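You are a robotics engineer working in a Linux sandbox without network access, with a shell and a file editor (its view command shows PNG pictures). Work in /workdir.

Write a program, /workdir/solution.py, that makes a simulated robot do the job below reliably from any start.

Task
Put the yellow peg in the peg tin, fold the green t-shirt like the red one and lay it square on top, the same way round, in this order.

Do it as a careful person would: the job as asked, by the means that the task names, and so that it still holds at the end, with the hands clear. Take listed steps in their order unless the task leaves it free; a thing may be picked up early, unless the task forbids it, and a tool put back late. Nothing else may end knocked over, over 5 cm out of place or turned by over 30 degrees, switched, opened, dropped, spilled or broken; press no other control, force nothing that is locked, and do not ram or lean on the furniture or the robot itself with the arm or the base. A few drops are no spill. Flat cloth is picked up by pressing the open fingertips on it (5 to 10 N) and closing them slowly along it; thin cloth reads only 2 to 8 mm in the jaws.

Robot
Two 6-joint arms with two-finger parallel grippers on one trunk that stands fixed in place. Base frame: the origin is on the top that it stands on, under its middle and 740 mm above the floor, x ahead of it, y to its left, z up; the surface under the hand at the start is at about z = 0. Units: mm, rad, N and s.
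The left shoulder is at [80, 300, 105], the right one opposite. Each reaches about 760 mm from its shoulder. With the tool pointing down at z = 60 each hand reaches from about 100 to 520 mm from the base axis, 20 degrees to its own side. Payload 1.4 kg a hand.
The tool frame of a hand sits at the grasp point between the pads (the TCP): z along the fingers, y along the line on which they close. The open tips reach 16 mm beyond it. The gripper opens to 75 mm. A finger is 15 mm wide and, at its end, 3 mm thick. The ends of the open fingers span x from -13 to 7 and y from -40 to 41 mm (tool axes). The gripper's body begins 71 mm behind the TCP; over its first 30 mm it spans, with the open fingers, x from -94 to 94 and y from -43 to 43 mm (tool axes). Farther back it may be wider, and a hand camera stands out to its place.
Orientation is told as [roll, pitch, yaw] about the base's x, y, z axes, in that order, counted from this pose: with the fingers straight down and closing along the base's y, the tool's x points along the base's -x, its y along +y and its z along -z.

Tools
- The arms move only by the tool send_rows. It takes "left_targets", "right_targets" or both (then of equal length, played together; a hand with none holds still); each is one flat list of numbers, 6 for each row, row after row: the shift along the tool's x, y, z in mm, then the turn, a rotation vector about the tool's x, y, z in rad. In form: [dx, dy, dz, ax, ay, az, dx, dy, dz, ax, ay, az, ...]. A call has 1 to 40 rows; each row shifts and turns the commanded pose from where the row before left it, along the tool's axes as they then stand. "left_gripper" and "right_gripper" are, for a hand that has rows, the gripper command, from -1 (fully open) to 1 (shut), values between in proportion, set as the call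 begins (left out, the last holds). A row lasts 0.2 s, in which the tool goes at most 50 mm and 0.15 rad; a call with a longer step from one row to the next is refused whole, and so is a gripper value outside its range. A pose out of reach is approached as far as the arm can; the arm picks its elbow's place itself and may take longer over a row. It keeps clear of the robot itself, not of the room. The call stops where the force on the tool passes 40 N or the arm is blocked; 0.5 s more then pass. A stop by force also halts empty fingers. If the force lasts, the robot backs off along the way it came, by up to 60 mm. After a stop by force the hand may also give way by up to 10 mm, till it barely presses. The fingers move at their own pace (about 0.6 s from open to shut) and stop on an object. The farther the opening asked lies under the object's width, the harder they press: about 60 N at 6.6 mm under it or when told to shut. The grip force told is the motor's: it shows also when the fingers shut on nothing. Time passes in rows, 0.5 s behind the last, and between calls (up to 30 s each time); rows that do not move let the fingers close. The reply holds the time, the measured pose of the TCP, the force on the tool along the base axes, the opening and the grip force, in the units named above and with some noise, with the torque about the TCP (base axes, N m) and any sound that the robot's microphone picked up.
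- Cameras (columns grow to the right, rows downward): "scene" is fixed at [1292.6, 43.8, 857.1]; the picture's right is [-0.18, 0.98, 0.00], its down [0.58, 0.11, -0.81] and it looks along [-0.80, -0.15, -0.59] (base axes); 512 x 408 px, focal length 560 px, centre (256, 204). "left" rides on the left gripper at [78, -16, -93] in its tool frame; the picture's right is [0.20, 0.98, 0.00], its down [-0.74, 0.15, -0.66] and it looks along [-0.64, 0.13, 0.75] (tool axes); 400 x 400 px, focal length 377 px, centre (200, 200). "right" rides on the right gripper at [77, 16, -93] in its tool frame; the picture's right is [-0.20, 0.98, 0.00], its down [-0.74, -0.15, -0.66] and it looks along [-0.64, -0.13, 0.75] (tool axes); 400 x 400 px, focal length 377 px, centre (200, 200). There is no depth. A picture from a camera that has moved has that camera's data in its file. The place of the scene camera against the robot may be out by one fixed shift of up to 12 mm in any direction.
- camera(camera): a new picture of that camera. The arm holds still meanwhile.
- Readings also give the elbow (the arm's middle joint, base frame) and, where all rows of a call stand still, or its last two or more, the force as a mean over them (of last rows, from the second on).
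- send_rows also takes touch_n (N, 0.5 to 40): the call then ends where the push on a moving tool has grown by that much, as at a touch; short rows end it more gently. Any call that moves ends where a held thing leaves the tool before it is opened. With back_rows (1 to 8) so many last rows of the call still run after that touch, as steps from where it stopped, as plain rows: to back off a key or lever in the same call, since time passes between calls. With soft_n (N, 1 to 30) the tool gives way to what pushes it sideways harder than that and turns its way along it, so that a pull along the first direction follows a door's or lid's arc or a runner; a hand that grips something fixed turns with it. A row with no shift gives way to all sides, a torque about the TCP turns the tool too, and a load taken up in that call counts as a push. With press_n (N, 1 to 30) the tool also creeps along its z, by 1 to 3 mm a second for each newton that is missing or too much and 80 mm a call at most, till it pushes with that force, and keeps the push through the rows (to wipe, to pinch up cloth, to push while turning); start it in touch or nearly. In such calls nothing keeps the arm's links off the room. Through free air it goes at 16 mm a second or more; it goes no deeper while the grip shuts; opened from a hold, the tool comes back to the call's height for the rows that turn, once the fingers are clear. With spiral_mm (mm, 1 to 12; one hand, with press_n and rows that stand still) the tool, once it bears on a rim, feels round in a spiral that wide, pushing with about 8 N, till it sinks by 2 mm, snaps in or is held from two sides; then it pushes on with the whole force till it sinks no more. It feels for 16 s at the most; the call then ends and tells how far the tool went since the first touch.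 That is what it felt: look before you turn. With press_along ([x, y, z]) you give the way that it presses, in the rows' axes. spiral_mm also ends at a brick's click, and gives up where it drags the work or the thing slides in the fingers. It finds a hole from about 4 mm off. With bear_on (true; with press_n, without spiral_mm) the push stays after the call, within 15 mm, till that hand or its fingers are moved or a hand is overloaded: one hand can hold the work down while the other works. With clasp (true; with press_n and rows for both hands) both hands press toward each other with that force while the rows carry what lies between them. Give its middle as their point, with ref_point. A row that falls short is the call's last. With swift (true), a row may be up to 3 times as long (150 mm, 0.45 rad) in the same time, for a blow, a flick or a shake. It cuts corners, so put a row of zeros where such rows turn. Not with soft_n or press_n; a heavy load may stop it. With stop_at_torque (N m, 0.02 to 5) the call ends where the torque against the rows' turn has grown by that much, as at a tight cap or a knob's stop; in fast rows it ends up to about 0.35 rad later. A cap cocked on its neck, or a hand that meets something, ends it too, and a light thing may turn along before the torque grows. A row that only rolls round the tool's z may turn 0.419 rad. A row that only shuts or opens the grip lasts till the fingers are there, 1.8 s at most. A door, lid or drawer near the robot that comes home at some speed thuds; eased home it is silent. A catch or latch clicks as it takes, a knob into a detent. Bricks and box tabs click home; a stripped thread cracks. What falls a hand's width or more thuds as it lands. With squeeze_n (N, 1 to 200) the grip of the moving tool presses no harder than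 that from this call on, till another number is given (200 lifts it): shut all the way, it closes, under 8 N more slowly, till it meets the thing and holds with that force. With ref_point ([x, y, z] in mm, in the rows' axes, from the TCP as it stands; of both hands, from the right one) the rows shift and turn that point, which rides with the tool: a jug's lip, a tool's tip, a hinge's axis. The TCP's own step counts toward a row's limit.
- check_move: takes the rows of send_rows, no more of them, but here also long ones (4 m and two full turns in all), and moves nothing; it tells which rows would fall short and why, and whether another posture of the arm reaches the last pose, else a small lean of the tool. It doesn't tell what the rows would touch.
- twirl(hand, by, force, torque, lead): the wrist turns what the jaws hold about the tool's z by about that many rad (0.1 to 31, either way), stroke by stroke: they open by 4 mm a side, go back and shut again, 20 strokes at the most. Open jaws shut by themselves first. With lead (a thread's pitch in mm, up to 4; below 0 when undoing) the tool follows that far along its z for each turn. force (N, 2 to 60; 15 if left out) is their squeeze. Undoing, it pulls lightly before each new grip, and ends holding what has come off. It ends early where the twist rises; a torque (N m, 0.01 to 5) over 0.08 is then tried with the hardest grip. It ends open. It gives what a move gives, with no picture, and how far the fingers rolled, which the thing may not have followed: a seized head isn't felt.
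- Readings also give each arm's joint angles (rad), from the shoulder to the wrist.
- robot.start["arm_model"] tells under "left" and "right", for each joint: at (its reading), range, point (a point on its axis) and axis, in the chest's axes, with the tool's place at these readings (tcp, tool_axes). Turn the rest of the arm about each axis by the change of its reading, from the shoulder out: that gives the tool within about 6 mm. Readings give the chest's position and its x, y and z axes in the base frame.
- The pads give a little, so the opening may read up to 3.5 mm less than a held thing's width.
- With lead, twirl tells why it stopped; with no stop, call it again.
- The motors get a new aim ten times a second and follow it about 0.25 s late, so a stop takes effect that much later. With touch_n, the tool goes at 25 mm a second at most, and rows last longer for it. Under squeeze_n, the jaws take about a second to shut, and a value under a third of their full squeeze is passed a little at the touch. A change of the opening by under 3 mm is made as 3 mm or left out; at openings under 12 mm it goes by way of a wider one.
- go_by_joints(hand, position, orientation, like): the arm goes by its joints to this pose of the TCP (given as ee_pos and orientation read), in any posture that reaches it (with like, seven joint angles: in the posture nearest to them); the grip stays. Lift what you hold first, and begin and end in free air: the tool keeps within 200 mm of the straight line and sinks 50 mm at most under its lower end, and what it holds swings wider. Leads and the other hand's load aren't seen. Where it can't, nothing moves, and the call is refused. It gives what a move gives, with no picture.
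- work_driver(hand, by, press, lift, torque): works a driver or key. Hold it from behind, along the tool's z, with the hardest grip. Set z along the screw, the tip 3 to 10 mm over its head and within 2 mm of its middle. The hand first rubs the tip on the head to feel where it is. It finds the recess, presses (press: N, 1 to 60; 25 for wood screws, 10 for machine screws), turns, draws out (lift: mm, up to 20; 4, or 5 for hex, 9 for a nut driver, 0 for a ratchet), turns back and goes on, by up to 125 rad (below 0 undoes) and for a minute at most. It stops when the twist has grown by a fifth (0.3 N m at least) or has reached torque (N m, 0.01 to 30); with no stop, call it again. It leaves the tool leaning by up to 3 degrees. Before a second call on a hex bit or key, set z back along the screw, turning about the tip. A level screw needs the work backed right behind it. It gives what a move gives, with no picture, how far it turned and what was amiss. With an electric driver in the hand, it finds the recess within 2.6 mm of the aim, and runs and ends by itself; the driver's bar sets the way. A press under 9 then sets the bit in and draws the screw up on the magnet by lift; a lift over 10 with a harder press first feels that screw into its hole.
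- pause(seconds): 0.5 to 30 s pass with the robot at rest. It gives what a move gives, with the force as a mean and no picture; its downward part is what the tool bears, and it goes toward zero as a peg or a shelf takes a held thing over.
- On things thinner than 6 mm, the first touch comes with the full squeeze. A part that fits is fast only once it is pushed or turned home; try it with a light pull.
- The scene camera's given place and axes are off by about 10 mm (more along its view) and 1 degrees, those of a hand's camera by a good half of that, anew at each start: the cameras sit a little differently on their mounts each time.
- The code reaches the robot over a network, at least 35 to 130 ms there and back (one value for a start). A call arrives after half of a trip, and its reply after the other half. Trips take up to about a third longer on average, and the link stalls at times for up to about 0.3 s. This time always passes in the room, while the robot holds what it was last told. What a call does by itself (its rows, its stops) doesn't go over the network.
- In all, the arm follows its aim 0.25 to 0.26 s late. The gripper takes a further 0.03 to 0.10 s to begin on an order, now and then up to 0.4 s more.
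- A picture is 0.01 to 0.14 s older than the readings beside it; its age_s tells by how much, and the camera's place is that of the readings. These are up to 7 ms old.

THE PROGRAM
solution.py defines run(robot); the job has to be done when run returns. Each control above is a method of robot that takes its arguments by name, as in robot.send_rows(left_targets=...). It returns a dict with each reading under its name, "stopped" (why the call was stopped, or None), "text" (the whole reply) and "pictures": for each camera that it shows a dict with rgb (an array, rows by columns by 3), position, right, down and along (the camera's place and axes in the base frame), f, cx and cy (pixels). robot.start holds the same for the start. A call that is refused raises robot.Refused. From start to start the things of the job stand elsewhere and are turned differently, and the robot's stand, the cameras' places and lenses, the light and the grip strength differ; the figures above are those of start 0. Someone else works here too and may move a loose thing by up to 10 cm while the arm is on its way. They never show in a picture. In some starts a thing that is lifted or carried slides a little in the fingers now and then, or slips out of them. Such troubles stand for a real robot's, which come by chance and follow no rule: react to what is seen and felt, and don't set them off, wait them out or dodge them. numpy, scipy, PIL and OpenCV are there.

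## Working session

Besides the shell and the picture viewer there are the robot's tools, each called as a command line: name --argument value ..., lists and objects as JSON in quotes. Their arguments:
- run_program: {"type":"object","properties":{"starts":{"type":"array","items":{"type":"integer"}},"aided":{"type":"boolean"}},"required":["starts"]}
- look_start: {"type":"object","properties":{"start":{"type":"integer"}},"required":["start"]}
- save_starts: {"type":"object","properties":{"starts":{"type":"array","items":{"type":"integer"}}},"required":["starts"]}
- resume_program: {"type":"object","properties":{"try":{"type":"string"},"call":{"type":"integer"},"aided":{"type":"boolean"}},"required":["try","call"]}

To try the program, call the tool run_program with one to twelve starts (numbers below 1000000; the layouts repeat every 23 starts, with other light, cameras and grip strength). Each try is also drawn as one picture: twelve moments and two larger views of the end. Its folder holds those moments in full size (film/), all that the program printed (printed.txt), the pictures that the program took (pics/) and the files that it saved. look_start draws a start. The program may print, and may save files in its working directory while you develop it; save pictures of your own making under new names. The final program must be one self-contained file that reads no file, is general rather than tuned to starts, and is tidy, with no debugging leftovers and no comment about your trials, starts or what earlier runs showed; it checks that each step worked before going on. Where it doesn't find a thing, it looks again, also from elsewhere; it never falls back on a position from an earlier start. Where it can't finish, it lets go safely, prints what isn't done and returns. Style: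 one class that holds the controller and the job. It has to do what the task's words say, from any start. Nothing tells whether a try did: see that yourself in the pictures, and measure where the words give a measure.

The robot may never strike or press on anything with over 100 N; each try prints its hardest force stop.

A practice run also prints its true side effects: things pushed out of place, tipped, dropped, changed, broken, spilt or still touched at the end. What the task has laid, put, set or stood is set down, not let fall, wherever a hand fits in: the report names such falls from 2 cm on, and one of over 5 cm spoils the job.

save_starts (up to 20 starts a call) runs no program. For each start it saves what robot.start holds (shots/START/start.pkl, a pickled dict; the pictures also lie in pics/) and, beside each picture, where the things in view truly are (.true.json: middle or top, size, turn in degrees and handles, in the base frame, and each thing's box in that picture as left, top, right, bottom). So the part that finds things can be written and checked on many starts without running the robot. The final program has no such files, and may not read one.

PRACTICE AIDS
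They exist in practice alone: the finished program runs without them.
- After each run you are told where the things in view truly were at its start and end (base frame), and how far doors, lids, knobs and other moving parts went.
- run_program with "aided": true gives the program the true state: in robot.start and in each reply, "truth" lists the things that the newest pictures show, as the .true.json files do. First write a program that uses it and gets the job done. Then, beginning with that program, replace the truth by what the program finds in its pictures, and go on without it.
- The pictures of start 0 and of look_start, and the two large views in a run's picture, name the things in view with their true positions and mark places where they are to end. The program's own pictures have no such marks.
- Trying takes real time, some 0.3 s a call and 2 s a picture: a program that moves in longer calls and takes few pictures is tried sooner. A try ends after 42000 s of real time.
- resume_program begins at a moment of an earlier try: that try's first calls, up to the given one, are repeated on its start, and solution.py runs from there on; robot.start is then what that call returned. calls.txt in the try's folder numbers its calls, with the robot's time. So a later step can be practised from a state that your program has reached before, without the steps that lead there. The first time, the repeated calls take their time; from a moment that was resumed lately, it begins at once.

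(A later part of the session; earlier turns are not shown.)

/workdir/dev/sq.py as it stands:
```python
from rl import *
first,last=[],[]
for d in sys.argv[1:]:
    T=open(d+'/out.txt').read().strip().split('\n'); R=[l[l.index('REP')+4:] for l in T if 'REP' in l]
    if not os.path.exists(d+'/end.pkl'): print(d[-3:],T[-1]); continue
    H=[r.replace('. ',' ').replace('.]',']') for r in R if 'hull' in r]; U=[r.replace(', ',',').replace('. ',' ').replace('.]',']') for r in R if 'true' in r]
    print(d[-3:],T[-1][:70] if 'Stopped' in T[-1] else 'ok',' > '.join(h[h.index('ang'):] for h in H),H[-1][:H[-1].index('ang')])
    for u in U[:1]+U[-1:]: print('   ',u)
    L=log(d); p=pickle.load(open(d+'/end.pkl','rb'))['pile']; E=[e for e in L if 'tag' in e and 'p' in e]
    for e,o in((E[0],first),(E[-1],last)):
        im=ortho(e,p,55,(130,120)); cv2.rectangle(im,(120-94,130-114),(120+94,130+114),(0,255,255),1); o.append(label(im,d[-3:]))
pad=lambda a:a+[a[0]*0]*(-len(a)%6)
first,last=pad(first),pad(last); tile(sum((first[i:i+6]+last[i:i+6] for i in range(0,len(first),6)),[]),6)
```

run_program --starts '[598,600,602,606,607,608,611,612,613,614,616,617]' --aided true

```text
start 598: the program ran to its end; ended at 339 s after 144 calls; force stops 0; side effects: none; picture: runs/049_start598/film.png
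truly, at the start (base frame, mm): yellow peg middle [463.0, -185.0, 8.0], turned -22.0 degrees; camp tin top [386.0, -327.0, 4.0], turned 112.0 degrees; green t-shirt middle [419.0, 60.0, 2.0], its own corners (two of the hem, then the upper outer ends) [[650.0, 227.0, 2.0], [650.0, -106.0, 2.0], [304.0, -192.0, 3.0], [304.0, 312.0, 3.0]], the middle of its top edge [216.0, 60.0, 2.0], 100% lying open; peg tin middle [386.0, -327.0, 18.0], turned 112.0 degrees; dolly peg middle [387.0, -348.0, 12.0], turned 22.0 degrees; dolly peg middle [405.0, -361.0, 12.0], turned -158.0 degrees; folded red t-shirt middle [502.0, 479.0, 31.0], turned 98.0 degrees; folded blue t-shirt middle [500.0, 482.0, 10.0], turned 96.0 degrees; lamp battery middle [320.0, -620.0, 141.0], turned 94.0 degrees; kitchen scale middle [170.0, -680.0, 129.0], turned 180.0 degrees
truly, at the end (base frame, mm): yellow peg middle [380.0, -310.0, 12.0], turned 23.0 degrees; camp tin top [386.0, -327.0, 4.0], turned 112.0 degrees; green t-shirt middle [498.0, 481.0, 54.0], its own corners (two of the hem, then the upper outer ends) [[398.0, 418.0, 49.0], [387.0, 513.0, 45.0], [485.0, 429.0, 61.0], [445.0, 502.0, 47.0]], the middle of its top edge [405.0, 460.0, 61.0], 26% lying open; lamp battery middle [320.0, -620.0, 141.0], turned 94.0 degrees; kitchen scale tare button middle [115.0, -594.0, 139.0], slid to -0.0 (shut 0.0, open 2.0); dolly peg middle [387.0, -348.0, 12.0], turned 22.0 degrees; peg tin middle [386.0, -327.0, 18.0], turned 112.0 degrees; dolly peg middle [405.0, -361.0, 12.0], turned -158.0 degrees; kitchen scale middle [170.0, -680.0, 129.0], turned 180.0 degrees; folded red t-shirt middle [502.0, 479.0, 31.0], turned 99.0 degrees; folded blue t-shirt middle [500.0, 482.0, 10.0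], turned 96.0 degrees
truly, parts that move: kitchen scale tare button slides from 0 (shut) to 2 (open) mm: -0 at the start, -0 to -0 on the way, -0 at the end

start 600: the program ran to its end; ended at 354 s after 144 calls; force stops 0; side effects: none; picture: runs/049_start600/film.png
truly, at the start (base frame, mm): yellow peg middle [523.0, -414.0, 8.0], turned -25.0 degrees; camp tin top [428.0, -303.0, 4.0], turned 96.0 degrees; green t-shirt middle [337.0, 27.0, 2.0], its own corners (two of the hem, then the upper outer ends) [[569.0, 192.0, 2.0], [568.0, -141.0, 2.0], [221.0, -225.0, 3.0], [223.0, 280.0, 3.0]], the middle of its top edge [134.0, 28.0, 2.0], 100% lying open; lamp battery middle [270.0, -670.0, 141.0], turned 94.0 degrees; folded red t-shirt middle [320.0, 418.0, 31.0], turned 96.0 degrees; folded blue t-shirt middle [318.0, 422.0, 10.0], turned 94.0 degrees; kitchen scale middle [120.0, -730.0, 129.0], turned 180.0 degrees; lamp battery middle [270.0, -750.0, 141.0], turned 97.0 degrees; battery charger middle [440.0, -730.0, 150.0], turned -90.0 degrees; dolly peg middle [423.0, -322.0, 12.0], turned 6.0 degrees; dolly peg middle [437.0, -340.0, 12.0], turned -174.0 degrees; peg tin middle [428.0, -303.0, 18.0], turned 96.0 degrees
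truly, at the end (base frame, mm): yellow peg middle [428.0, -284.0, 12.0], turned 6.0 degrees; camp tin top [428.0, -303.0, 4.0], turned 96.0 degrees; green t-shirt middle [319.0, 415.0, 54.0], its own corners (two of the hem, then the upper outer ends) [[214.0, 357.0, 48.0], [212.0, 437.0, 43.0], [307.0, 416.0, 50.0], [284.0, 449.0, 51.0]], the middle of its top edge [221.0, 406.0, 51.0], 26% lying open; folded red t-shirt middle [320.0, 418.0, 31.0], turned 96.0 degrees; folded blue t-shirt middle [318.0, 422.0, 10.0], turned 94.0 degrees; lamp battery middle [270.0, -670.0, 141.0], turned 94.0 degrees; dolly peg middle [423.0, -322.0, 12.0], turned 6.0 degrees; dolly peg middle [437.0, -340.0, 12.0], turned -174.0 degrees; peg tin middle [428.0, -303.0, 18.0], turned 96.0 degrees; lamp battery middle [270.0, -750.0, 141.0], turned 97.0 degrees; kitchen scale middle [120.0, -730.0, 129.0], turned 180.0 degrees; battery charger middle [440.0, -730.0, 150.0], turned -90.0 degrees

start 602: the program ran to its end; ended at 352 s after 141 calls; force stops 0; side effects: none; picture: runs/049_start602/film.png
truly, at the start (base frame, mm): yellow peg middle [503.0, -175.0, 8.0], turned -135.0 degrees; camp tin top [326.0, -231.0, 4.0], turned 99.0 degrees; green t-shirt middle [357.0, 184.0, 2.0], its own corners (two of the hem, then the upper outer ends) [[599.0, 336.0, 2.0], [577.0, 3.0, 2.0], [226.0, -60.0, 3.0], [259.0, 444.0, 3.0]], the middle of its top edge [155.0, 197.0, 2.0], 100% lying open; dolly peg middle [337.0, -268.0, 12.0], turned -171.0 degrees; dolly peg middle [322.0, -251.0, 12.0], turned 9.0 degrees; peg tin middle [326.0, -231.0, 18.0], turned 99.0 degrees; lamp battery middle [270.0, -520.0, 141.0], turned 94.0 degrees; battery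 charger middle [440.0, -580.0, 150.0], turned -90.0 degrees; folded red t-shirt middle [460.0, 587.0, 31.0], turned 124.0 degrees; lamp battery middle [270.0, -600.0, 141.0], turned 97.0 degrees; kitchen scale tare button middle [65.0, -494.0, 139.0], slid to -0.0 (shut 0.0, open 2.0); kitchen scale middle [120.0, -580.0, 129.0], turned 180.0 degrees
truly, at the end (base frame, mm): yellow peg middle [330.0, -206.0, 12.0], turned -172.0 degrees; camp tin top [326.0, -231.0, 4.0], turned 99.0 degrees; green t-shirt middle [473.0, 596.0, 54.0], its own corners (two of the hem, then the upper outer ends) [[401.0, 503.0, 57.0], [357.0, 582.0, 49.0], [494.0, 529.0, 56.0], [414.0, 624.0, 55.0]], the middle of its top edge [399.0, 533.0, 56.0], 26% lying open; lamp battery middle [270.0, -520.0, 141.0], turned 94.0 degrees; lamp battery middle [270.0, -600.0, 141.0], turned 97.0 degrees; kitchen scale tare button middle [65.0, -494.0, 139.0], slid to -0.0 (shut 0.0, open 2.0); kitchen scale middle [120.0, -580.0, 129.0], turned 180.0 degrees; battery charger middle [440.0, -580.0, 150.0], turned -90.0 degrees; dolly peg middle [337.0, -268.0, 12.0], turned -171.0 degrees; dolly peg middle [322.0, -251.0, 12.0], turned 9.0 degrees; peg tin middle [326.0, -231.0, 18.0], turned 99.0 degrees; folded red t-shirt middle [460.0, 587.0, 31.0], turned 124.0 degrees; folded blue t-shirt middle [458.0, 598.0, 10.0], turned 122.0 degrees
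truly, parts that move: kitchen scale tare button slides from 0 (shut) to 2 (open) mm: -0 at the start, -0 to -0 on the way, -0 at the end

start 606: the program ran to its end; ended at 360 s after 143 calls; force stops 0; side effects: none; picture: runs/049_start606/film.png
truly, at the start (base frame, mm): yellow peg middle [462.0, -295.0, 8.0], turned -125.0 degrees; camp tin top [391.0, -140.0, 4.0], turned 93.0 degrees; green t-shirt middle [386.0, 155.0, 2.0], its own corners (two of the hem, then the upper outer ends) [[612.0, 329.0, 2.0], [623.0, -4.0, 2.0], [279.0, -101.0, 3.0], [263.0, 403.0, 3.0]], the middle of its top edge [183.0, 148.0, 2.0], 100% lying open; dolly peg middle [398.0, -177.0, 12.0], turned -177.0 degrees; dolly peg middle [385.0, -159.0, 12.0], turned 3.0 degrees; peg tin middle [391.0, -140.0, 18.0], turned 93.0 degrees; folded red t-shirt middle [495.0, 546.0, 31.0], turned 92.0 degrees; folded blue t-shirt middle [495.0, 554.0, 10.0], turned 89.0 degrees; kitchen scale tare button middle [65.0, -494.0, 139.0], slid to -0.0 (shut 0.0, open 2.0); kitchen scale middle [120.0, -580.0, 129.0], turned 180.0 degrees
truly, at the end (base frame, mm): yellow peg middle [393.0, -118.0, 12.0], turned -177.0 degrees; camp tin top [391.0, -140.0, 4.0], turned 93.0 degrees; green t-shirt middle [495.0, 558.0, 54.0], its own corners (two of the hem, then the upper outer ends) [[393.0, 525.0, 49.0], [411.0, 621.0, 43.0], [478.0, 516.0, 53.0], [457.0, 591.0, 58.0]], the middle of its top edge [396.0, 528.0, 50.0], 26% lying open; lamp battery middle [270.0, -520.0, 141.0], turned 94.0 degrees; kitchen scale tare button middle [65.0, -494.0, 139.0], slid to -0.0 (shut 0.0, open 2.0); kitchen scale middle [120.0, -580.0, 129.0], turned 180.0 degrees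; battery charger middle [440.0, -580.0, 150.0], turned -90.0 degrees; folded red t-shirt middle [495.0, 547.0, 31.0], turned 92.0 degrees; dolly peg middle [398.0, -177.0, 12.0], turned -177.0 degrees; dolly peg middle [385.0, -159.0, 12.0], turned 3.0 degrees; folded blue t-shirt middle [496.0, 554.0, 10.0], turned 89.0 degrees; peg tin middle [391.0, -140.0, 18.0], turned 93.0 degrees
truly, parts that move: kitchen scale tare button slides from 0 (shut) to 2 (open) mm: -0 at the start, -0 to -0 on the way, -0 at the end

start 607: the program ran to its end; ended at 377 s after 163 calls; force stops 0; side effects: none; picture: runs/049_start607/film.png
truly, at the start (base frame, mm): yellow peg middle [523.0, -134.0, 8.0], turned 166.0 degrees; green t-shirt middle [329.0, 140.0, 2.0], its own corners (two of the hem, then the upper outer ends) [[568.0, 295.0, 2.0], [552.0, -37.0, 2.0], [202.0, -106.0, 3.0], [227.0, 398.0, 3.0]], the middle of its top edge [126.0, 150.0, 2.0], 100% lying open; dolly peg middle [287.0, -260.0, 12.0], turned 140.0 degrees; peg tin middle [307.0, -227.0, 18.0], turned 50.0 degrees; dolly peg middle [290.0, -237.0, 12.0], turned -40.0 degrees; battery charger middle [390.0, -580.0, 150.0], turned -90.0 degrees; lamp battery middle [220.0, -520.0, 141.0], turned 94.0 degrees; folded red t-shirt middle [226.0, 561.0, 31.0], turned 107.0 degrees; folded blue t-shirt middle [224.0, 564.0, 10.0], turned 104.0 degrees; kitchen scale tare button middle [15.0, -494.0, 139.0], slid to -0.0 (shut 0.0, open 2.0); kitchen scale middle [70.0, -580.0, 129.0], turned 180.0 degrees
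truly, at the end (base frame, mm): yellow peg middle [327.0, -211.0, 12.0], turned 141.0 degrees; camp tin top [307.0, -227.0, 4.0], turned 50.0 degrees; green t-shirt middle [229.0, 563.0, 54.0], its own corners (two of the hem, then the upper outer ends) [[135.0, 486.0, 53.0], [119.0, 585.0, 48.0], [229.0, 506.0, 55.0], [191.0, 579.0, 47.0]], the middle of its top edge [132.0, 539.0, 49.0], 27% lying open; lamp battery middle [220.0, -520.0, 141.0], turned 94.0 degrees; battery charger middle [390.0, -580.0, 150.0], turned -90.0 degrees; kitchen scale tare button middle [15.0, -494.0, 139.0], slid to -0.0 (shut 0.0, open 2.0); kitchen scale middle [70.0, -580.0, 129.0], turned 180.0 degrees; folded red t-shirt middle [226.0, 561.0, 31.0], turned 107.0 degrees; dolly peg middle [287.0, -260.0, 12.0], turned 140.0 degrees; dolly peg middle [290.0, -237.0, 12.0], turned -40.0 degrees; folded blue t-shirt middle [224.0, 564.0, 10.0], turned 104.0 degrees; peg tin middle [307.0, -227.0, 18.0], turned 50.0 degrees
truly, parts that move: kitchen scale tare button slides from 0 (shut) to 2 (open) mm: -0 at the start, -0 to -0 on the way, -0 at the end

start 608: the program ran to its end; ended at 334 s after 139 calls; force stops 0; side effects: none; picture: runs/049_start608/film.png
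truly, at the start (base frame, mm): yellow peg middle [453.0, -163.0, 8.0], turned 39.0 degrees; camp tin top [302.0, -185.0, 4.0], turned 91.0 degrees; green t-shirt middle [355.0, 143.0, 2.0], its own corners (two of the hem, then the upper outer ends) [[579.0, 319.0, 2.0], [593.0, -14.0, 2.0], [251.0, -114.0, 3.0], [230.0, 390.0, 3.0]], the middle of its top edge [152.0, 134.0, 2.0], 100% lying open; dolly peg middle [308.0, -222.0, 12.0], turned -179.0 degrees; dolly peg middle [295.0, -204.0, 12.0], turned 1.0 degrees; peg tin middle [302.0, -185.0, 18.0], turned 91.0 degrees; lamp battery middle [270.0, -520.0, 141.0], turned 94.0 degrees; kitchen scale tare button middle [65.0, -494.0, 139.0], slid to -0.0 (shut 0.0, open 2.0); kitchen scale middle [120.0, -580.0, 129.0], turned 180.0 degrees
truly, at the end (base frame, mm): yellow peg middle [306.0, -163.0, 12.0], turned -1.0 degrees; camp tin top [302.0, -185.0, 4.0], turned 91.0 degrees; green t-shirt middle [479.0, 576.0, 54.0], its own corners (two of the hem, then the upper outer ends) [[378.0, 518.0, 50.0], [369.0, 605.0, 45.0], [468.0, 517.0, 57.0], [432.0, 602.0, 50.0]], the middle of its top edge [388.0, 546.0, 57.0], 26% lying open; lamp battery middle [270.0, -520.0, 141.0], turned 94.0 degrees; kitchen scale tare button middle [65.0, -494.0, 139.0], slid to -0.0 (shut 0.0, open 2.0); kitchen scale middle [120.0, -580.0, 129.0], turned 180.0 degrees; battery charger middle [440.0, -580.0, 150.0], turned -90.0 degrees; dolly peg middle [308.0, -222.0, 12.0], turned -179.0 degrees; dolly peg middle [295.0, -204.0, 12.0], turned 1.0 degrees; peg tin middle [302.0, -185.0, 18.0], turned 91.0 degrees; folded red t-shirt middle [480.0, 574.0, 31.0], turned 104.0 degrees; folded blue t-shirt middle [478.0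, 576.0, 10.0], turned 101.0 degrees
truly, parts that move: kitchen scale tare button slides from 0 (shut) to 2 (open) mm: -0 at the start, -0 to -0 on the way, -0 at the end

start 611: the program ran to its end; ended at 368 s after 144 calls; force stops 0; side effects: none; picture: runs/049_start611/film.png
truly, at the start (base frame, mm): yellow peg middle [542.0, -146.0, 8.0], turned 111.0 degrees; camp tin top [308.0, -237.0, 4.0], turned 71.0 degrees; green t-shirt middle [331.0, 171.0, 2.0], its own corners (two of the hem, then the upper outer ends) [[559.0, 342.0, 2.0], [566.0, 9.0, 2.0], [221.0, -84.0, 3.0], [211.0, 421.0, 3.0]], the middle of its top edge [128.0, 167.0, 2.0], 100% lying open; dolly peg middle [301.0, -274.0, 12.0], turned 161.0 degrees; peg tin middle [308.0, -237.0, 18.0], turned 71.0 degrees; dolly peg middle [296.0, -253.0, 12.0], turned -19.0 degrees; lamp battery middle [220.0, -520.0, 141.0], turned 94.0 degrees; folded blue t-shirt middle [391.0, 565.0, 10.0], turned 76.0 degrees; kitchen scale middle [70.0, -580.0, 129.0], turned 180.0 degrees
truly, at the end (base frame, mm): yellow peg middle [322.0, -214.0, 12.0], turned 162.0 degrees; camp tin top [308.0, -237.0, 4.0], turned 71.0 degrees; green t-shirt middle [380.0, 547.0, 56.0], its own corners (two of the hem, then the upper outer ends) [[271.0, 529.0, 50.0], [301.0, 618.0, 48.0], [351.0, 511.0, 56.0], [372.0, 610.0, 51.0]], the middle of its top edge [278.0, 557.0, 50.0], 24% lying open; lamp battery middle [220.0, -520.0, 141.0], turned 94.0 degrees; lamp battery middle [220.0, -600.0, 141.0], turned 97.0 degrees; battery charger middle [390.0, -580.0, 150.0], turned -90.0 degrees; kitchen scale middle [70.0, -580.0, 129.0], turned 180.0 degrees; dolly peg middle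 [301.0, -274.0, 12.0], turned 161.0 degrees; dolly peg middle [296.0, -253.0, 12.0], turned -19.0 degrees; folded red t-shirt middle [388.0, 554.0, 31.0], turned 79.0 degrees; peg tin middle [308.0, -237.0, 18.0], turned 71.0 degrees; folded blue t-shirt middle [391.0, 565.0, 10.0], turned 76.0 degrees

start 612: the program ran to its end; ended at 382 s after 154 calls; force stops 0; side effects: none; picture: runs/049_start612/film.png
truly, at the start (base frame, mm): yellow peg middle [489.0, -406.0, 8.0], turned -56.0 degrees; camp tin top [478.0, -224.0, 4.0], turned 78.0 degrees; green t-shirt middle [434.0, 46.0, 2.0], its own corners (two of the hem, then the upper outer ends) [[677.0, 196.0, 2.0], [653.0, -137.0, 2.0], [301.0, -197.0, 3.0], [338.0, 307.0, 3.0]], the middle of its top edge [232.0, 61.0, 2.0], 100% lying open; dolly peg middle [467.0, -242.0, 12.0], turned -12.0 degrees; dolly peg middle [475.0, -263.0, 12.0], turned 168.0 degrees; peg tin middle [478.0, -224.0, 18.0], turned 78.0 degrees; folded red t-shirt middle [431.0, 445.0, 31.0], turned 115.0 degrees; folded blue t-shirt middle [429.0, 455.0, 10.0], turned 113.0 degrees; battery charger middle [490.0, -680.0, 150.0], turned -90.0 degrees; kitchen scale tare button middle [115.0, -594.0, 139.0], slid to -0.0 (shut 0.0, open 2.0); kitchen scale middle [170.0, -680.0, 129.0], turned 180.0 degrees
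truly, at the end (base frame, mm): yellow peg middle [482.0, -206.0, 12.0], turned -13.0 degrees; camp tin top [478.0, -224.0, 4.0], turned 78.0 degrees; green t-shirt middle [427.0, 450.0, 55.0], its own corners (two of the hem, then the upper outer ends) [[346.0, 391.0, 49.0], [330.0, 450.0, 48.0], [416.0, 399.0, 58.0], [384.0, 459.0, 46.0]], the middle of its top edge [338.0, 397.0, 54.0], 25% lying open; lamp battery middle [320.0, -620.0, 141.0], turned 94.0 degrees; kitchen scale tare button middle [115.0, -594.0, 139.0], slid to -0.0 (shut 0.0, open 2.0); folded red t-shirt middle [431.0, 445.0, 31.0], turned 115.0 degrees; kitchen scale middle [170.0, -680.0, 129.0], turned 180.0 degrees; lamp battery middle [320.0, -700.0, 141.0], turned 97.0 degrees; folded blue t-shirt middle [429.0, 455.0, 10.0], turned 113.0 degrees; dolly peg middle [467.0, -242.0, 12.0], turned -12.0 degrees; dolly peg middle [475.0, -263.0, 12.0], turned 168.0 degrees; peg tin middle [478.0, -224.0, 18.0], turned 78.0 degrees; battery charger middle [490.0, -680.0, 150.0], turned -90.0 degrees
truly, parts that move: kitchen scale tare button slides from 0 (shut) to 2 (open) mm: -0 at the start, -0 to -0 on the way, -0 at the end; battery charger power button slides from 0 (shut) to 3 (open) mm: -0 at the start, -0 to -0 on the way, -0 at the end

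start 613: the program ran to its end; ended at 363 s after 149 calls; force stops 0; side effects: none; picture: runs/049_start613/film.png
truly, at the start (base frame, mm): yellow peg middle [482.0, -188.0, 8.0], turned 67.0 degrees; camp tin top [347.0, -225.0, 4.0], turned 119.0 degrees; green t-shirt middle [326.0, 146.0, 2.0], its own corners (two of the hem, then the upper outer ends) [[567.0, 299.0, 2.0], [547.0, -34.0, 2.0], [197.0, -99.0, 3.0], [226.0, 405.0, 3.0]], the middle of its top edge [123.0, 158.0, 2.0], 100% lying open; dolly peg middle [370.0, -256.0, 12.0], turned -151.0 degrees; dolly peg middle [350.0, -245.0, 12.0], turned 29.0 degrees; peg tin middle [347.0, -225.0, 18.0], turned 119.0 degrees; folded red t-shirt middle [231.0, 582.0, 31.0], turned 101.0 degrees; folded blue t-shirt middle [229.0, 584.0, 10.0], turned 98.0 degrees; kitchen scale middle [70.0, -580.0, 129.0], turned 180.0 degrees
truly, at the end (base frame, mm): yellow peg middle [342.0, -202.0, 12.0], turned 30.0 degrees; camp tin top [347.0, -225.0, 4.0], turned 119.0 degrees; green t-shirt middle [231.0, 575.0, 54.0], its own corners (two of the hem, then the upper outer ends) [[128.0, 507.0, 48.0], [127.0, 616.0, 48.0], [220.0, 587.0, 51.0], [201.0, 608.0, 55.0]], the middle of its top edge [137.0, 566.0, 47.0], 27% lying open; dolly peg middle [370.0, -256.0, 12.0], turned -151.0 degrees; battery charger middle [390.0, -580.0, 150.0], turned -90.0 degrees; dolly peg middle [350.0, -245.0, 12.0], turned 29.0 degrees; peg tin middle [347.0, -225.0, 18.0], turned 119.0 degrees; folded red t-shirt middle [231.0, 582.0, 31.0], turned 101.0 degrees; folded blue t-shirt middle [229.0, 584.0, 10.0], turned 98.0 degrees; kitchen scale middle [70.0, -580.0, 129.0], turned 180.0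 degrees

start 614: the program ran to its end; ended at 324 s after 136 calls; force stops 0; side effects: none; picture: runs/049_start614/film.png
truly, at the start (base frame, mm): yellow peg middle [473.0, -204.0, 8.0], turned -53.0 degrees; camp tin top [317.0, -258.0, 4.0], turned 102.0 degrees; green t-shirt middle [346.0, 147.0, 2.0], its own corners (two of the hem, then the upper outer ends) [[578.0, 313.0, 2.0], [577.0, -20.0, 2.0], [230.0, -105.0, 3.0], [232.0, 400.0, 3.0]], the middle of its top edge [143.0, 148.0, 2.0], 100% lying open; dolly peg middle [330.0, -294.0, 12.0], turned -168.0 degrees; dolly peg middle [315.0, -278.0, 12.0], turned 12.0 degrees; peg tin middle [317.0, -258.0, 18.0], turned 102.0 degrees; folded red t-shirt middle [453.0, 532.0, 31.0], turned 118.0 degrees; folded blue t-shirt middle [450.0, 543.0, 10.0], turned 115.0 degrees; lamp battery middle [270.0, -570.0, 141.0], turned 94.0 degrees; kitchen scale tare button middle [65.0, -544.0, 139.0], slid to -0.0 (shut 0.0, open 2.0); kitchen scale middle [120.0, -630.0, 129.0], turned 180.0 degrees
truly, at the end (base frame, mm): yellow peg middle [316.0, -235.0, 12.0], turned 13.0 degrees; camp tin top [317.0, -258.0, 4.0], turned 102.0 degrees; green t-shirt middle [457.0, 542.0, 54.0], its own corners (two of the hem, then the upper outer ends) [[381.0, 453.0, 51.0], [340.0, 542.0, 45.0], [475.0, 485.0, 56.0], [411.0, 570.0, 50.0]], the middle of its top edge [365.0, 499.0, 56.0], 27% lying open; lamp battery middle [270.0, -570.0, 141.0], turned 94.0 degrees; kitchen scale tare button middle [65.0, -544.0, 139.0], slid to -0.0 (shut 0.0, open 2.0); lamp battery middle [270.0, -650.0, 141.0], turned 97.0 degrees; dolly peg middle [330.0, -294.0, 12.0], turned -168.0 degrees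; dolly peg middle [315.0, -278.0, 12.0], turned 12.0 degrees; kitchen scale middle [120.0, -630.0, 129.0], turned 180.0 degrees; peg tin middle [317.0, -258.0, 18.0], turned 102.0 degrees; battery charger middle [440.0, -630.0, 150.0], turned -90.0 degrees; folded red t-shirt middle [452.0, 532.0, 31.0], turned 118.0 degrees; folded blue t-shirt middle [450.0, 543.0, 10.0], turned 115.0 degrees
truly, parts that move: kitchen scale tare button slides from 0 (shut) to 2 (open) mm: -0 at the start, -0 to -0 on the way, -0 at the end

start 616: the program ran to its end; ended at 319 s after 132 calls; force stops 0; side effects: none; picture: runs/049_start616/film.png
truly, at the start (base frame, mm): yellow peg middle [427.0, -303.0, 8.0], turned -94.0 degrees; camp tin top [312.0, -202.0, 4.0], turned 112.0 degrees; green t-shirt middle [355.0, 145.0, 2.0], its own corners (two of the hem, then the upper outer ends) [[573.0, 328.0, 2.0], [598.0, -4.0, 2.0], [262.0, -114.0, 2.0], [221.0, 388.0, 3.0]], the middle of its top edge [153.0, 129.0, 2.0], 100% lying open; dolly peg middle [331.0, -235.0, 12.0], turned -158.0 degrees; dolly peg middle [313.0, -222.0, 12.0], turned 22.0 degrees; peg tin middle [312.0, -202.0, 18.0], turned 112.0 degrees; lamp battery middle [270.0, -520.0, 141.0], turned 94.0 degrees; folded red t-shirt middle [449.0, 556.0, 31.0], turned 60.0 degrees; battery charger middle [440.0, -580.0, 150.0], turned -90.0 degrees; folded blue t-shirt middle [456.0, 558.0, 10.0], turned 57.0 degrees; kitchen scale tare button middle [65.0, -494.0, 139.0], slid to -0.0 (shut 0.0, open 2.0); kitchen scale middle [120.0, -580.0, 129.0], turned 180.0 degrees
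truly, at the end (base frame, mm): yellow peg middle [310.0, -182.0, 12.0], turned -156.0 degrees; camp tin top [312.0, -202.0, 4.0], turned 112.0 degrees; green t-shirt middle [450.0, 550.0, 54.0], its own corners (two of the hem, then the upper outer ends) [[345.0, 580.0, 48.0], [404.0, 648.0, 48.0], [402.0, 527.0, 59.0], [456.0, 604.0, 51.0]], the middle of its top edge [366.0, 600.0, 49.0], 26% lying open; lamp battery middle [270.0, -520.0, 141.0], turned 94.0 degrees; kitchen scale tare button middle [65.0, -494.0, 139.0], slid to -0.0 (shut 0.0, open 2.0); kitchen scale middle [120.0, -580.0, 129.0], turned 180.0 degrees; battery charger middle [440.0, -580.0, 150.0], turned -90.0 degrees; dolly peg middle [331.0, -235.0, 12.0], turned -158.0 degrees; dolly peg middle [313.0, -222.0, 12.0], turned 22.0 degrees; peg tin middle [312.0, -202.0, 18.0], turned 112.0 degrees; folded red t-shirt middle [449.0, 556.0, 31.0], turned 60.0 degrees; folded blue t-shirt middle [456.0, 558.0, 10.0], turned 57.0 degrees
truly, parts that move: kitchen scale tare button slides from 0 (shut) to 2 (open) mm: -0 at the start, -0 to -0 on the way, -0 at the end

start 617: the program ran to its end; ended at 335 s after 136 calls; force stops 0; side effects: none; picture: runs/049_start617/film.png
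truly, at the start (base frame, mm): yellow peg middle [509.0, -238.0, 8.0], turned 66.0 degrees; camp tin top [352.0, -314.0, 4.0], turned 55.0 degrees; green t-shirt middle [321.0, 61.0, 2.0], its own corners (two of the hem, then the upper outer ends) [[538.0, 246.0, 2.0], [565.0, -85.0, 2.0], [227.0, -199.0, 3.0], [186.0, 304.0, 3.0]], the middle of its top edge [119.0, 45.0, 2.0], 100% lying open; peg tin middle [352.0, -314.0, 18.0], turned 55.0 degrees; dolly peg middle [336.0, -326.0, 12.0], turned -35.0 degrees; dolly peg middle [335.0, -348.0, 12.0], turned 145.0 degrees; folded red t-shirt middle [486.0, 396.0, 31.0], turned 94.0 degrees; folded blue t-shirt middle [484.0, 403.0, 10.0], turned 91.0 degrees; battery charger middle [440.0, -680.0, 150.0], turned -90.0 degrees; lamp battery middle [270.0, -700.0, 141.0], turned 97.0 degrees; battery charger power button middle [482.0, -728.0, 183.0], slid to -0.0 (shut 0.0, open 3.0)
truly, at the end (base frame, mm): yellow peg middle [371.0, -301.0, 12.0], turned -37.0 degrees; camp tin top [352.0, -314.0, 4.0], turned 55.0 degrees; green t-shirt middle [492.0, 399.0, 56.0], its own corners (two of the hem, then the upper outer ends) [[371.0, 348.0, 56.0], [378.0, 429.0, 48.0], [472.0, 346.0, 51.0], [549.0, 373.0, 61.0]], the middle of its top edge [402.0, 395.0, 51.0], 27% lying open; lamp battery middle [270.0, -620.0, 141.0], turned 94.0 degrees; dolly peg middle [335.0, -348.0, 12.0], turned 145.0 degrees; dolly peg middle [336.0, -326.0, 12.0], turned -35.0 degrees; peg tin middle [352.0, -314.0, 18.0], turned 55.0 degrees; lamp battery middle [270.0, -700.0, 141.0], turned 97.0 degrees; folded red t-shirt middle [486.0, 397.0, 31.0], turned 94.0 degrees; kitchen scale middle [120.0, -680.0, 129.0], turned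 180.0 degrees; battery charger middle [440.0, -680.0, 150.0], turned -90.0 degrees; folded blue t-shirt middle [484.0, 403.0, 10.0], turned 91.0 degrees; battery charger power button middle [482.0, -728.0, 183.0], slid to -0.0 (shut 0.0, open 3.0)
truly, parts that move: battery charger power button slides from 0 (shut) to 3 (open) mm: -0 at the start, -0 to -0 on the way, -0 at the end
```

```bash
cd /workdir/dev; cp job.py job_049.py; python3 land2.py ../runs/049_* 2>&1 | tail -40; python3 hem.py ../runs/049_*; python3 sq.py ../runs/049_*; grep -h '!!' ../runs/049_*/out.txt
```

```text
049 598 lean 22 start u  -11 grip  -1 end  -7 | hem-neck before -12 -10 after -15  -4 | u: trail -111  105 lead  79  -99 ang  5 v  11 w 183
049 600 lean  6 start u    1 grip -13 end -10 | hem-neck before  -5 -12 after -15  -8 | u: trail -110   95 lead  86  -88 ang  0 v  -4 w 185
049 602 lean 33 start u -122 grip  13 end  21 | hem-neck before -13  -8 after -18  -3 | u: trail  -92  119 lead  99  -80 ang  4 v  18 w 178
049 606 lean 39 start u    4 grip   4 end   0 | hem-neck before  -3  -4 after  -6  19 | u: trail -104  106 lead  81  -97 ang  5 v  23 w 187
049 607 lean  8 start u   -3 grip -14 end -11 | hem-neck before -13  -6 after -19  -4 | u: trail -107  103 lead  93  -90 ang  1 v   8 w 191
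049 608 lean 30 start u  -35 grip   6 end   0 | hem-neck before -15 -10 after -19  -4 | u: trail -113  102 lead  87  -93 ang  1 v   7 w 184
049 611 lean 14 start u   -0 grip -12 end -13 | hem-neck before   2   1 after  -6   8 | u: trail -113   85 lead  77  -94 ang -0 v  -5 w 171
049 612 lean 15 start u   -6 grip  -2 end   2 | hem-neck before   5   7 after   0  15 | u: trail  -96   96 lead  89  -86 ang  2 v  15 w 179
049 613 lean  6 start u    7 grip -23 end -13 | hem-neck before -11 -13 after -24  -2 | u: trail -118   93 lead  94  -97 ang -3 v  -9 w 183
049 614 lean 24 start u  -92 grip   4 end   6 | hem-neck before  -9 -13 after -14  -7 | u: trail -100  103 lead  93  -88 ang  1 v   4 w 188
049 616 lean 31 start u    1 grip -12 end  -4 | hem-neck before  -2  -4 after -11   4 | u: trail -110   98 lead 101  -84 ang -5 v   0 w 180
049 617 lean 22 start u   -8 grip   2 end  -2 | hem-neck before -35 -28 after -41 -20 | u: trail -117  107 lead  82  -79 ang  4 v   6 w 183
ang const,lean,start,grip [ 4.53 -0.15  0.04  0.43] sd 2.9 1.4
tab const,lean,start,grip [-4.14 -0.01  0.04  0.35] sd 3.1 1.5
trail hem-end const,lean,start,grip [-1.0367e+02 -2.1000e-01  4.0000e-02 -9.0000e-02] sd 5.9 4.3
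trail fold-end const,lean,start,grip [ 1.057e+02 -6.000e-02  8.000e-02  7.000e-02] sd 6.0 5.3
lead fold-end const,lean,start,grip [ 8.405e+01  2.500e-01 -6.000e-02 -1.190e+00] sd 9.5 3.4
lead collar-end const,lean,start,grip [-8.519e+01 -2.300e-01  8.000e-02 -1.900e-01] sd 8.0 4.7
049 598 seen [-10, -3] true n0  -4 touch [8. 7.] shut [15. 11.] shift  -26 true  -30 end [363. 362.] neck-end  36 hem-end  43 hem-neck   7
049 600 seen [-4, -8] true n0  -4 touch [8. 5.] shut [15.  9.] shift  -22 true  -21 end [365. 365.] neck-end  39 hem-end  48 hem-neck   9
049 602 seen [-3, -5] true n0  -1 touch [14.  5.] shut [22.  8.] shift  -20 true  -19 end [369. 371.] neck-end  37 hem-end  45 hem-neck   8
049 606 seen [-1, 2] true n0  -1 touch [18. 10.] shut [28. 14.] shift  -19 true  -20 end [373. 369.] neck-end  43 hem-end  44 hem-neck   0
049 607 seen [7, -2] true n0 165 touch [195. 161.] shut [201. 169.] shift  -17 true  136 end [538. 521.] neck-end  32 hem-end  41 hem-neck   9
049 608 seen [3, 0] true n0   1 touch [24.  5.] shut [33. 11.] shift  -14 true  -17 end [375. 373.] neck-end  35 hem-end  44 hem-neck   9
049 611 seen [-4, -8] true n0  -4 touch [14.  2.] shut [21.  7.] shift  -24 true  -28 end [365. 366.] neck-end  45 hem-end  41 hem-neck  -4
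049 612 seen [-10, -6] true n0  -8 touch [4. 5.] shut [12. 13.] shift  -24 true  -41 end [364. 366.] neck-end  37 hem-end  29 hem-neck  -8
049 613 seen [-4, -4] true n0  -1 touch [11.  4.] shut [20.  6.] shift  -18 true  -28 end [367. 380.] neck-end  23 hem-end  33 hem-neck  10
049 614 seen [20, 22] true n0 168 touch [189. 169.] shut [199. 176.] shift    1 true  143 end [539. 527.] neck-end  37 hem-end  44 hem-neck   7
049 616 seen [1, -1] true n0   2 touch [18.  7.] shut [25. 12.] shift  -23 true  -21 end [364. 367.] neck-end  47 hem-end  48 hem-neck   1
049 617 seen [-2, 0] true n0   1 touch [12. 10.] shut [18. 15.] shift  -13 true   -2 end [372. 372.] neck-end  34 hem-end  61 hem-neck  27
598 ok ang -1 fold 11 collar 1 > ang 8 fold 11 collar -2 > ang 6 fold 7 collar -5 > ang 6 fold 5 collar -7 hull [-111 -105] [108  94] 
      true [[-111,-84],[105,-68],[79,107],[-99,91]] ang 5 hem [-110  -99] neck [-95   4] top 84.0 red [0 0]
      true [[-110,-93],[103,-73],[83,100],[-110,84]] ang 5 hem [-111 -109] neck [-99  -5] top 82.0 red [0 0]
600 ok ang -2 fold -1 collar 3 > ang 2 fold 0 collar 4 hull [-108  -96] [99 94] 
      true [[-110,-96],[95,-91],[86,84],[-88,88]] ang 0 hem [-108 -101] neck [-93   5] top 93.0 red [0 0]
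      true [[-110,-99],[94,-91],[82,86],[-102,85]] ang 1 hem [-112 -105] neck [-100   -2] top 82.0 red [0 0]
602 ok ang 0 fold 15 collar 12 > ang 2 fold 17 collar 11 > ang 0 fold 0 collar -2 hull [-98 -94] [119  89] 
      true [[-92,-76],[119,-58],[99,107],[-80,98]] ang 4 hem [-97 -81] neck [-78  13] top 92.0 red [0 0]
      true [[-92,-92],[117,-75],[101,89],[-89,82]] ang 3 hem [-96 -88] neck [-81 -11] top 79.0 red [0 0]
606 ok ang 3 fold 17 collar 13 > ang 7 fold 19 collar 9 > ang 7 fold 5 collar -1 hull [-114 -100] [105 106] 
      true [[-104,-72],[106,-55],[81,118],[-97,101]] ang 5 hem [-104  -79] neck [-98   4] top 88.0 red [0 1]
      true [[-83,-94],[106,-63],[93,106],[-103,87]] ang 7 hem [-103  -81] neck [-100  -15] top 79.0 red [0 1]
607 ok ang 1 fold 8 collar 12 > ang 1 fold 7 collar 12 > ang 2 fold 5 collar 9 hull [-106  -99] [104 105] 
      true [[-107,-93],[103,-78],[93,99],[-90,105]] ang 1 hem [-108  -93] neck [-89  20] top 92.0 red [0 0]
      true [[-106,-95],[102,-80],[90,96],[-96,101]] ang 1 hem [-109  -95] neck [-96   6] top 83.0 red [0 0]
608 ok ang 0 fold 8 collar 4 > ang 0 fold 9 collar 1 > ang -1 fold 5 collar -1 hull [-111 -101] [103  98] 
      true [[-113,-81],[102,-79],[87,98],[-93,91]] ang 1 hem [-112  -97] neck [-93   2] top 79.0 red [0 0]
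      true [[-112,-83],[101,-81],[87,95],[-95,91]] ang 1 hem [-113 -100] neck [-96  -5] top 75.0 red [0 0]
611 ok ang 1 fold -2 collar -4 > ang 4 fold -2 collar -7 hull [-115  -98] [97 90] 
      true [[-113,-92],[85,-92],[77,81],[-94,84]] ang 0 hem [-109  -95] neck [-103  -10] top 89.0 red [0 0]
      true [[-114,-95],[83,-92],[71,80],[-98,84]] ang 0 hem [-110  -98] neck [-109  -18] top 83.0 red [0 0]
612 ok ang 0 fold 13 collar 11 > ang 6 fold 13 collar 6 > ang 5 fold 8 collar 6 > ang 1 fold 5 collar 4 hull [-117  -87] [99 95] 
      true [[-96,-74],[96,-64],[89,101],[-86,99]] ang 2 hem [-99 -85] neck [-100    7] top 87.0 red [0 0]
      true [[-99,-77],[96,-68],[95,89],[-87,95]] ang 1 hem [-100  -89] neck [-105   -4] top 79.0 red [0 0]
613 ok ang -3 fold -15 collar -6 > ang -3 fold -15 collar -8 > ang -2 fold -9 collar -5 hull [-122 -106] [96 94] 
      true [[-118,-97],[93,-103],[94,74],[-97,88]] ang -3 hem [-115  -93] neck [-91  -2] top 79.0 red [0 0]
      true [[-117,-98],[93,-97],[94,79],[-102,90]] ang -1 hem [-115  -96] neck [-95   2] top 75.0 red [0 0]
614 ok ang -3 fold 0 collar 4 > ang 0 fold 0 collar 3 hull [-103  -94] [106  99] 
      true [[-100,-92],[103,-84],[93,93],[-88,97]] ang 1 hem [-100  -93] neck [-86  20] top 87.0 red [0 0]
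      true [[-100,-92],[103,-83],[83,102],[-93,96]] ang 2 hem [-101  -95] neck [-93  12] top 84.0 red [-1  0]
616 ok ang -5 fold -8 collar 8 > ang -4 fold -7 collar 4 hull [-108 -103] [103 100] 
      true [[-110,-79],[98,-96],[101,80],[-84,95]] ang -5 hem [-102  -88] neck [-91   0] top 77.0 red [0 0]
      true [[-111,-79],[98,-96],[100,81],[-83,96]] ang -5 hem [-102  -85] neck [-94  -3] top 76.0 red [0 0]
617 ok ang -1 fold 4 collar 5 > ang 1 fold 5 collar 2 hull [-119  -95] [111 101] 
      true [[-117,-90],[107,-75],[82,101],[-79,87]] ang 4 hem [-115  -93] neck [-73  14] top 95.0 red [0 1]
      true [[-116,-97],[105,-75],[79,101],[-108,69]] ang 8 hem [-118 -105] neck [-84   5] top 86.0 red [0 1]
```

View /workdir/view/t.png

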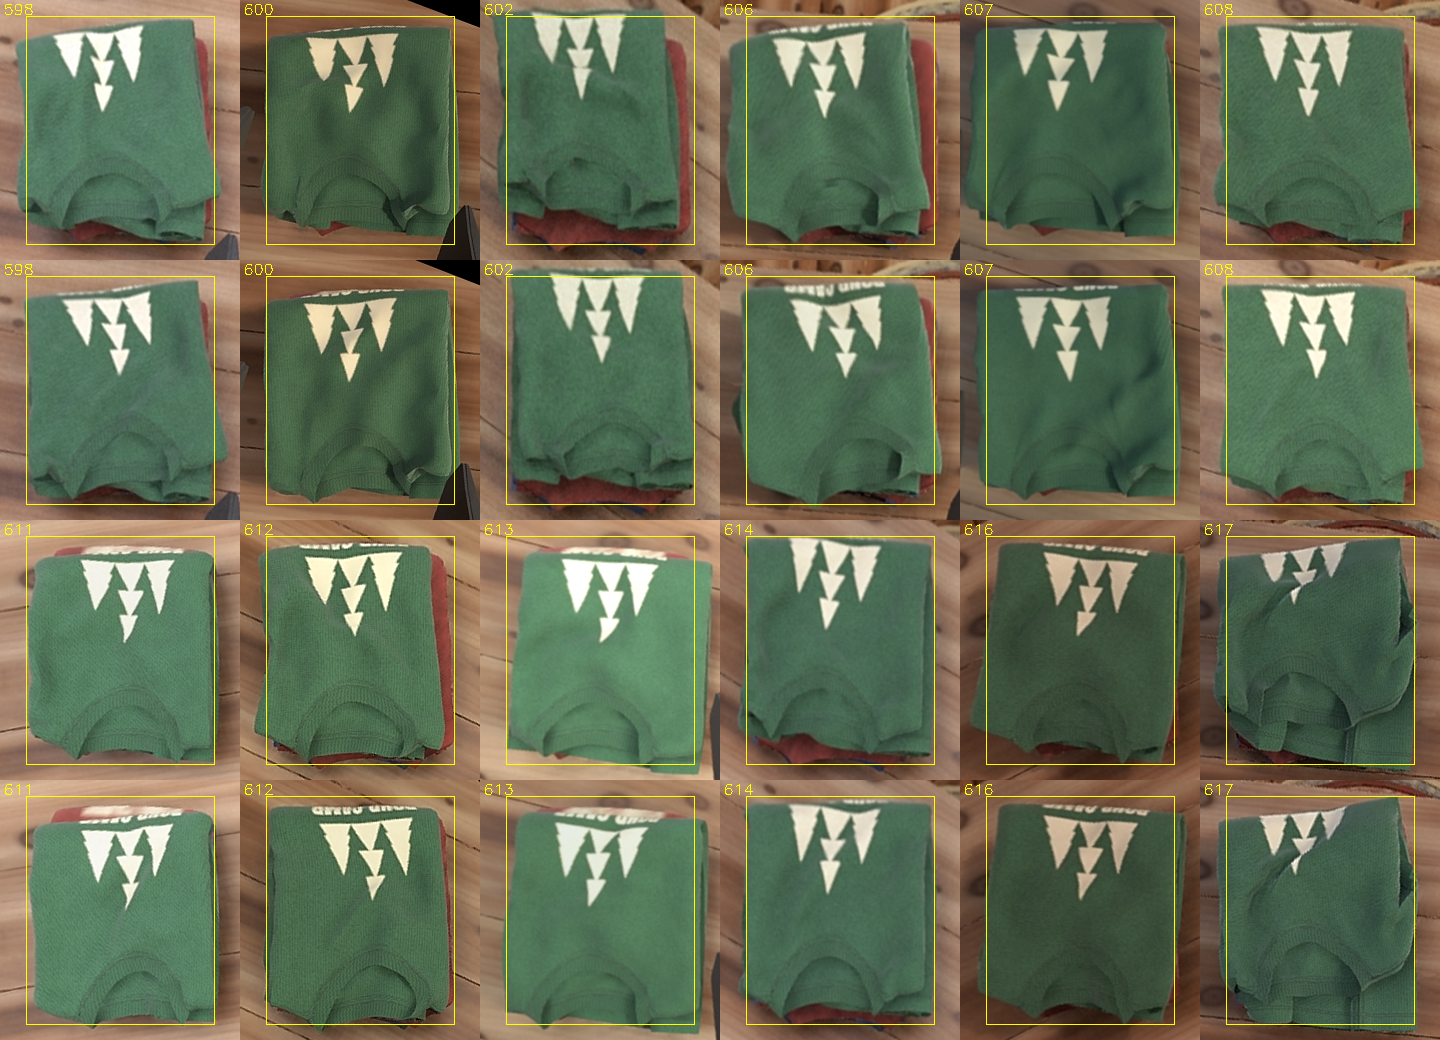

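```bash
cd /workdir/dev; cat stages.py; python3 stages.py ../runs/049_start617 ../runs/048_start594 ../runs/049_start598 ../runs/049_start600 ../runs/049_start607; sed -n '/folding the sides/,/turning the/p' ../runs/049_start617/out.txt | grep -v "^  " | cut -c1-170
```

```text
"""per run: strip, packet after the fold, before the draw, on the pile (red outline drawn), side view"""
from rl import *
cols=[]
for d in sys.argv[1:]:
    if not os.path.exists(d+'/end.pkl'): continue
    L=log(d); P=[e for e in L if 'p' in e]; st={s['stage']:s for s in (pickle.load(open(f,'rb')) for f in glob.glob(d+'/state_*.pkl'))}; END=pickle.load(open(d+'/end.pkl','rb')); col=[]
    aim=lambda e:e['p'][:2]-e['R'][:2,2]*e['p'][2]/e['R'][2,2]
    def last(stage,pl): E=[e for e in P if e['stage']==stage and e['p'][2]>300 and np.hypot(*(aim(e)-pl[:2]))<170]; return E[-1] if E else None
    for stage,pl,z in(('folding the shirt across',st['turning the shirt']['cloth'],12),('lining the shirt up with the pile',np.r_[st['laying the shirt on the pile']['cloth'][:2],END['pile'][2]],12),('squaring the shirt on the pile',END['pile'],55)):
        e=last(stage,pl); im=ortho(e,pl,z,(135,120)) if e else np.zeros((270,240,3),'u1'); cv2.rectangle(im,(120-94,135-114),(120+94,135+114),(0,255,255),1); col.append(label(im,d[-3:]))
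    E=[e for e in P if e['stage']=='side']; col.append(cv2.resize(cv2.imread(E[0]['file'])[20:300,40:360],(240,210),interpolation=cv2.INTER_AREA) if E else np.zeros((210,240,3),'u1')); cols.append(np.vstack(col))
    c,p=END['cloth'],END['pile']; print(d[-3:],'off',J.local(p,c[:2]).round(),round(J.wrap(c[2]-p[2])),'size',END['size'].round(),'before',J.local(np.r_[p[:2],J.wrap(p[2],180)],st['laying the shirt on the pile']['cloth'][:2]).round(),round(J.wrap(st['laying the shirt on the pile']['cloth'][2]-p[2])),st['laying the shirt on the pile']['size'].round(),'pile',p.round(),open(d+'/out.txt').read().strip().split('\n')[-1][:50])
cv2.imwrite('/workdir/view/t.png',np.hstack(cols))
617 off [-9.  4.] 4 size [215. 193.] before [  -7. -224.] -1 [226. 183.] pile [488. 402.   5.] The peg is in the tin and the green shirt lies fol
594 off [-12.   2.] -3 size [204. 200.] before [ -11. -229.] -2 [216. 190.] pile [484. 400.   5.] The peg is in the tin and the green shirt lies fol
598 off [-2.  0.] 1 size [211. 184.] before [ -10. -224.] -1 [218. 183.] pile [498. 486.  10.] The peg is in the tin and the green shirt lies fol
600 off [-3.  1.] 4 size [199. 194.] before [  11. -224.] 3 [211. 185.] pile [318. 418.   5.] The peg is in the tin and the green shirt lies fol
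607 off [1. 4.] 1 size [205. 200.] before [   3. -232.] 1 [211. 191.] pile [222. 560.  17.] The peg is in the tin and the green shirt lies fol
#43 t=110.1 w=435 ===== folding the sides in
#45 t=112.5 w=446 find the green shirt pic 16 [336.  60.   6.] 1.03
#47 t=119.2 w=473 sleeve [114.   38.1   5.5] other 166.8
#49 t=122.4 w=516 pinch right [ 273. -169.    0.] err [2. 0. 8.] F [2. 1. 5.] gap 39.8
#50 t=124.0 w=620 pinch right [ 274. -167.    0.] err [2. 3. 9.] F [-0.  1.  6.] gap 2.6
#51 t=126.0 w=718 fold_side right [233.  49.  17.] err [-1. -6.  1.] F [-4. -6. -0.] gap 2.6
#52 t=127.9 w=794 fold_side right [230. 117.  59.] err [  2.  -4. -11.] F [-1. -3. -2.] gap 17.7
#53 t=129.4 w=799 rise right [231. 116. 102.] err [ 1. -1. -8.] F [2. 5. 0.] gap 17.7
#56 t=140.5 w=844 find the green shirt pic 18 [344.  44.   6.] 1.02
#58 t=144.9 w=862 sleeve [120.7  22.6   5.9] other 85.2
#60 t=148.0 w=896 pinch left [236. 256.   5.] err [ 2. -1. 13.] F [2. 1. 9.] gap 40.0
#61 t=149.6 w=954 pinch left [232. 255.   3.] err [-2. -3. 12.] F [-0.  0. 10.] gap 2.0
#62 t=151.6 w=1030 fold_side left [239.  39.  19.] err [-3.  7.  3.] F [-3.  5. -1.] gap 2.0
#63 t=153.4 w=1081 fold_side left [247. -30.  74.] err [-1.  2.  4.] F [-4.  5. -2.] gap 18.0
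#64 t=154.8 w=1087 rise left [247. -28. 102.] err [-1.  2. -8.] F [ 1. -1. -2.] gap 18.0
#67 t=165.7 w=1126 find the folded shirt pic 20 [330.3  60.4   5.6 429.5 176. ] 0.9
#69 t=174.0 w=1156 find the folded shirt pic 21 [329.9  62.1   5.8 429.5 176.9] 0.9
#71 t=182.0 w=1186 find the folded shirt pic 22 [330.3  62.8   5.9 428.7 176.4] 1
#71 t=182.0 w=1186 TRUTH [116.0, 45.0, 2.0] [[540.0, 106.0, 12.0], [535.0, 33.0, 6.0], [191.0, 109.0, 15.0], [250.0, 68.0, 36.0]] [312.0, 65.0, 8.0] 55.0
#71 t=182.0 w=1186 ===== folding the shirt across
#73 t=188.2 w=1231 stroke left [451.  41.   5.] err [-2.  1. 11.] F [-6.  4.  2.] gap 75.0
#74 t=190.0 w=1304 stroke left [480.  26.   8.] err [-12.   6.  14.] F [-10.   6.   2.] gap 75.0
#75 t=191.0 w=1340 stroke left [497.  18.   9.] err [-7.  4. 15.] F [-6.  3.  2.] gap 75.0
#76 t=192.4 w=1381 rise left [497.  18.  68.] err [-1.  1. -8.] F [-2.  2. -2.] gap 75.0
#78 t=196.1 w=1396 find the folded shirt pic 23 [373.   52.5   0.  435.  175.4] 1
#78 t=196.1 w=1396 TRUTH [157.0, 57.0, 2.0] [[590.0, 73.0, 13.0], [577.0, 1.0, 6.0], [241.0, 112.0, 15.0], [297.0, 66.0, 36.0]] [358.0, 56.0, 8.0] 55.0
#80 t=202.3 w=1417 neck left [156.   52.5   0. ] [-2.1 -0.2 -2.7]
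#83 t=206.6 w=1432 neck right [156.   52.5   0. ] [-0.4  4.3 -1.3]
#85 t=209.5 w=1442 pinch_shoulders left [169. 122.  54.] err [-1. -0.  4.] F [3. 0. 1.] gap 46.1
#85 t=209.5 w=1442 pinch_shoulders right [165. -16.  55.] err [-1. -0.  5.] F [ 1. -1.  2.] gap 46.1
#86 t=211.6 w=1472 pinch left [168. 121.   9.] err [-1. -1. 11.] F [-1.  2. 11.] gap 46.1
#86 t=211.6 w=1472 pinch right [166. -15.   9.] err [-0.  1. 11.] F [-2. -2. 10.] gap 46.1
#87 t=213.4 w=1530 pinch left [174. 115.   9.] err [ 5. -7. 12.] F [1. 1. 8.] gap 1.5
#87 t=213.4 w=1530 pinch right [171.  -5.  11.] err [ 5. 11. 14.] F [-1. -2.  5.] gap 3.6
#88 t=216.4 w=1642 together left [479. 124.  75.] err [-5. -1.  3.] F [-10.   1.  -3.] gap 1.5
#88 t=216.4 w=1642 together right [480. -15.  73.] err [-3.  3.  1.] F [-10.  -4.  -3.] gap 3.2
#90 t=216.4 w=1655 hem -13.4
#91 t=218.0 w=1718 together left [528. 123.  27.] err [-5. -2.  5.] F [-2. -1. -1.] gap 1.5
#91 t=218.0 w=1718 together right [528. -17.  30.] err [-5.  2.  8.] F [-8. -2.  0.] gap 3.2
#92 t=220.2 w=1795 together left [535. 216.  83.] err [ 2.  1. -7.] F [10. -0.  2.] gap 20.6
#92 t=220.2 w=1795 together right [ 538. -110.   80.] err [  5.  -2. -10.] F [7. 2. 0.] gap 20.2
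#95 t=228.5 w=1828 find the folded shirt pic 28 [489.6  48.9 182.1 216.5 187.8] 1
#95 t=228.5 w=1828 TRUTH [562.0, 52.0, 15.0] [[592.0, 86.0, 18.0], [586.0, 7.0, 6.0], [488.0, 102.0, 16.0], [416.0, 74.0, 21.0]] [468.0, 52.0, 15.0] 46.0
#95 t=228.5 w=1828 ===== turning the shirt
```

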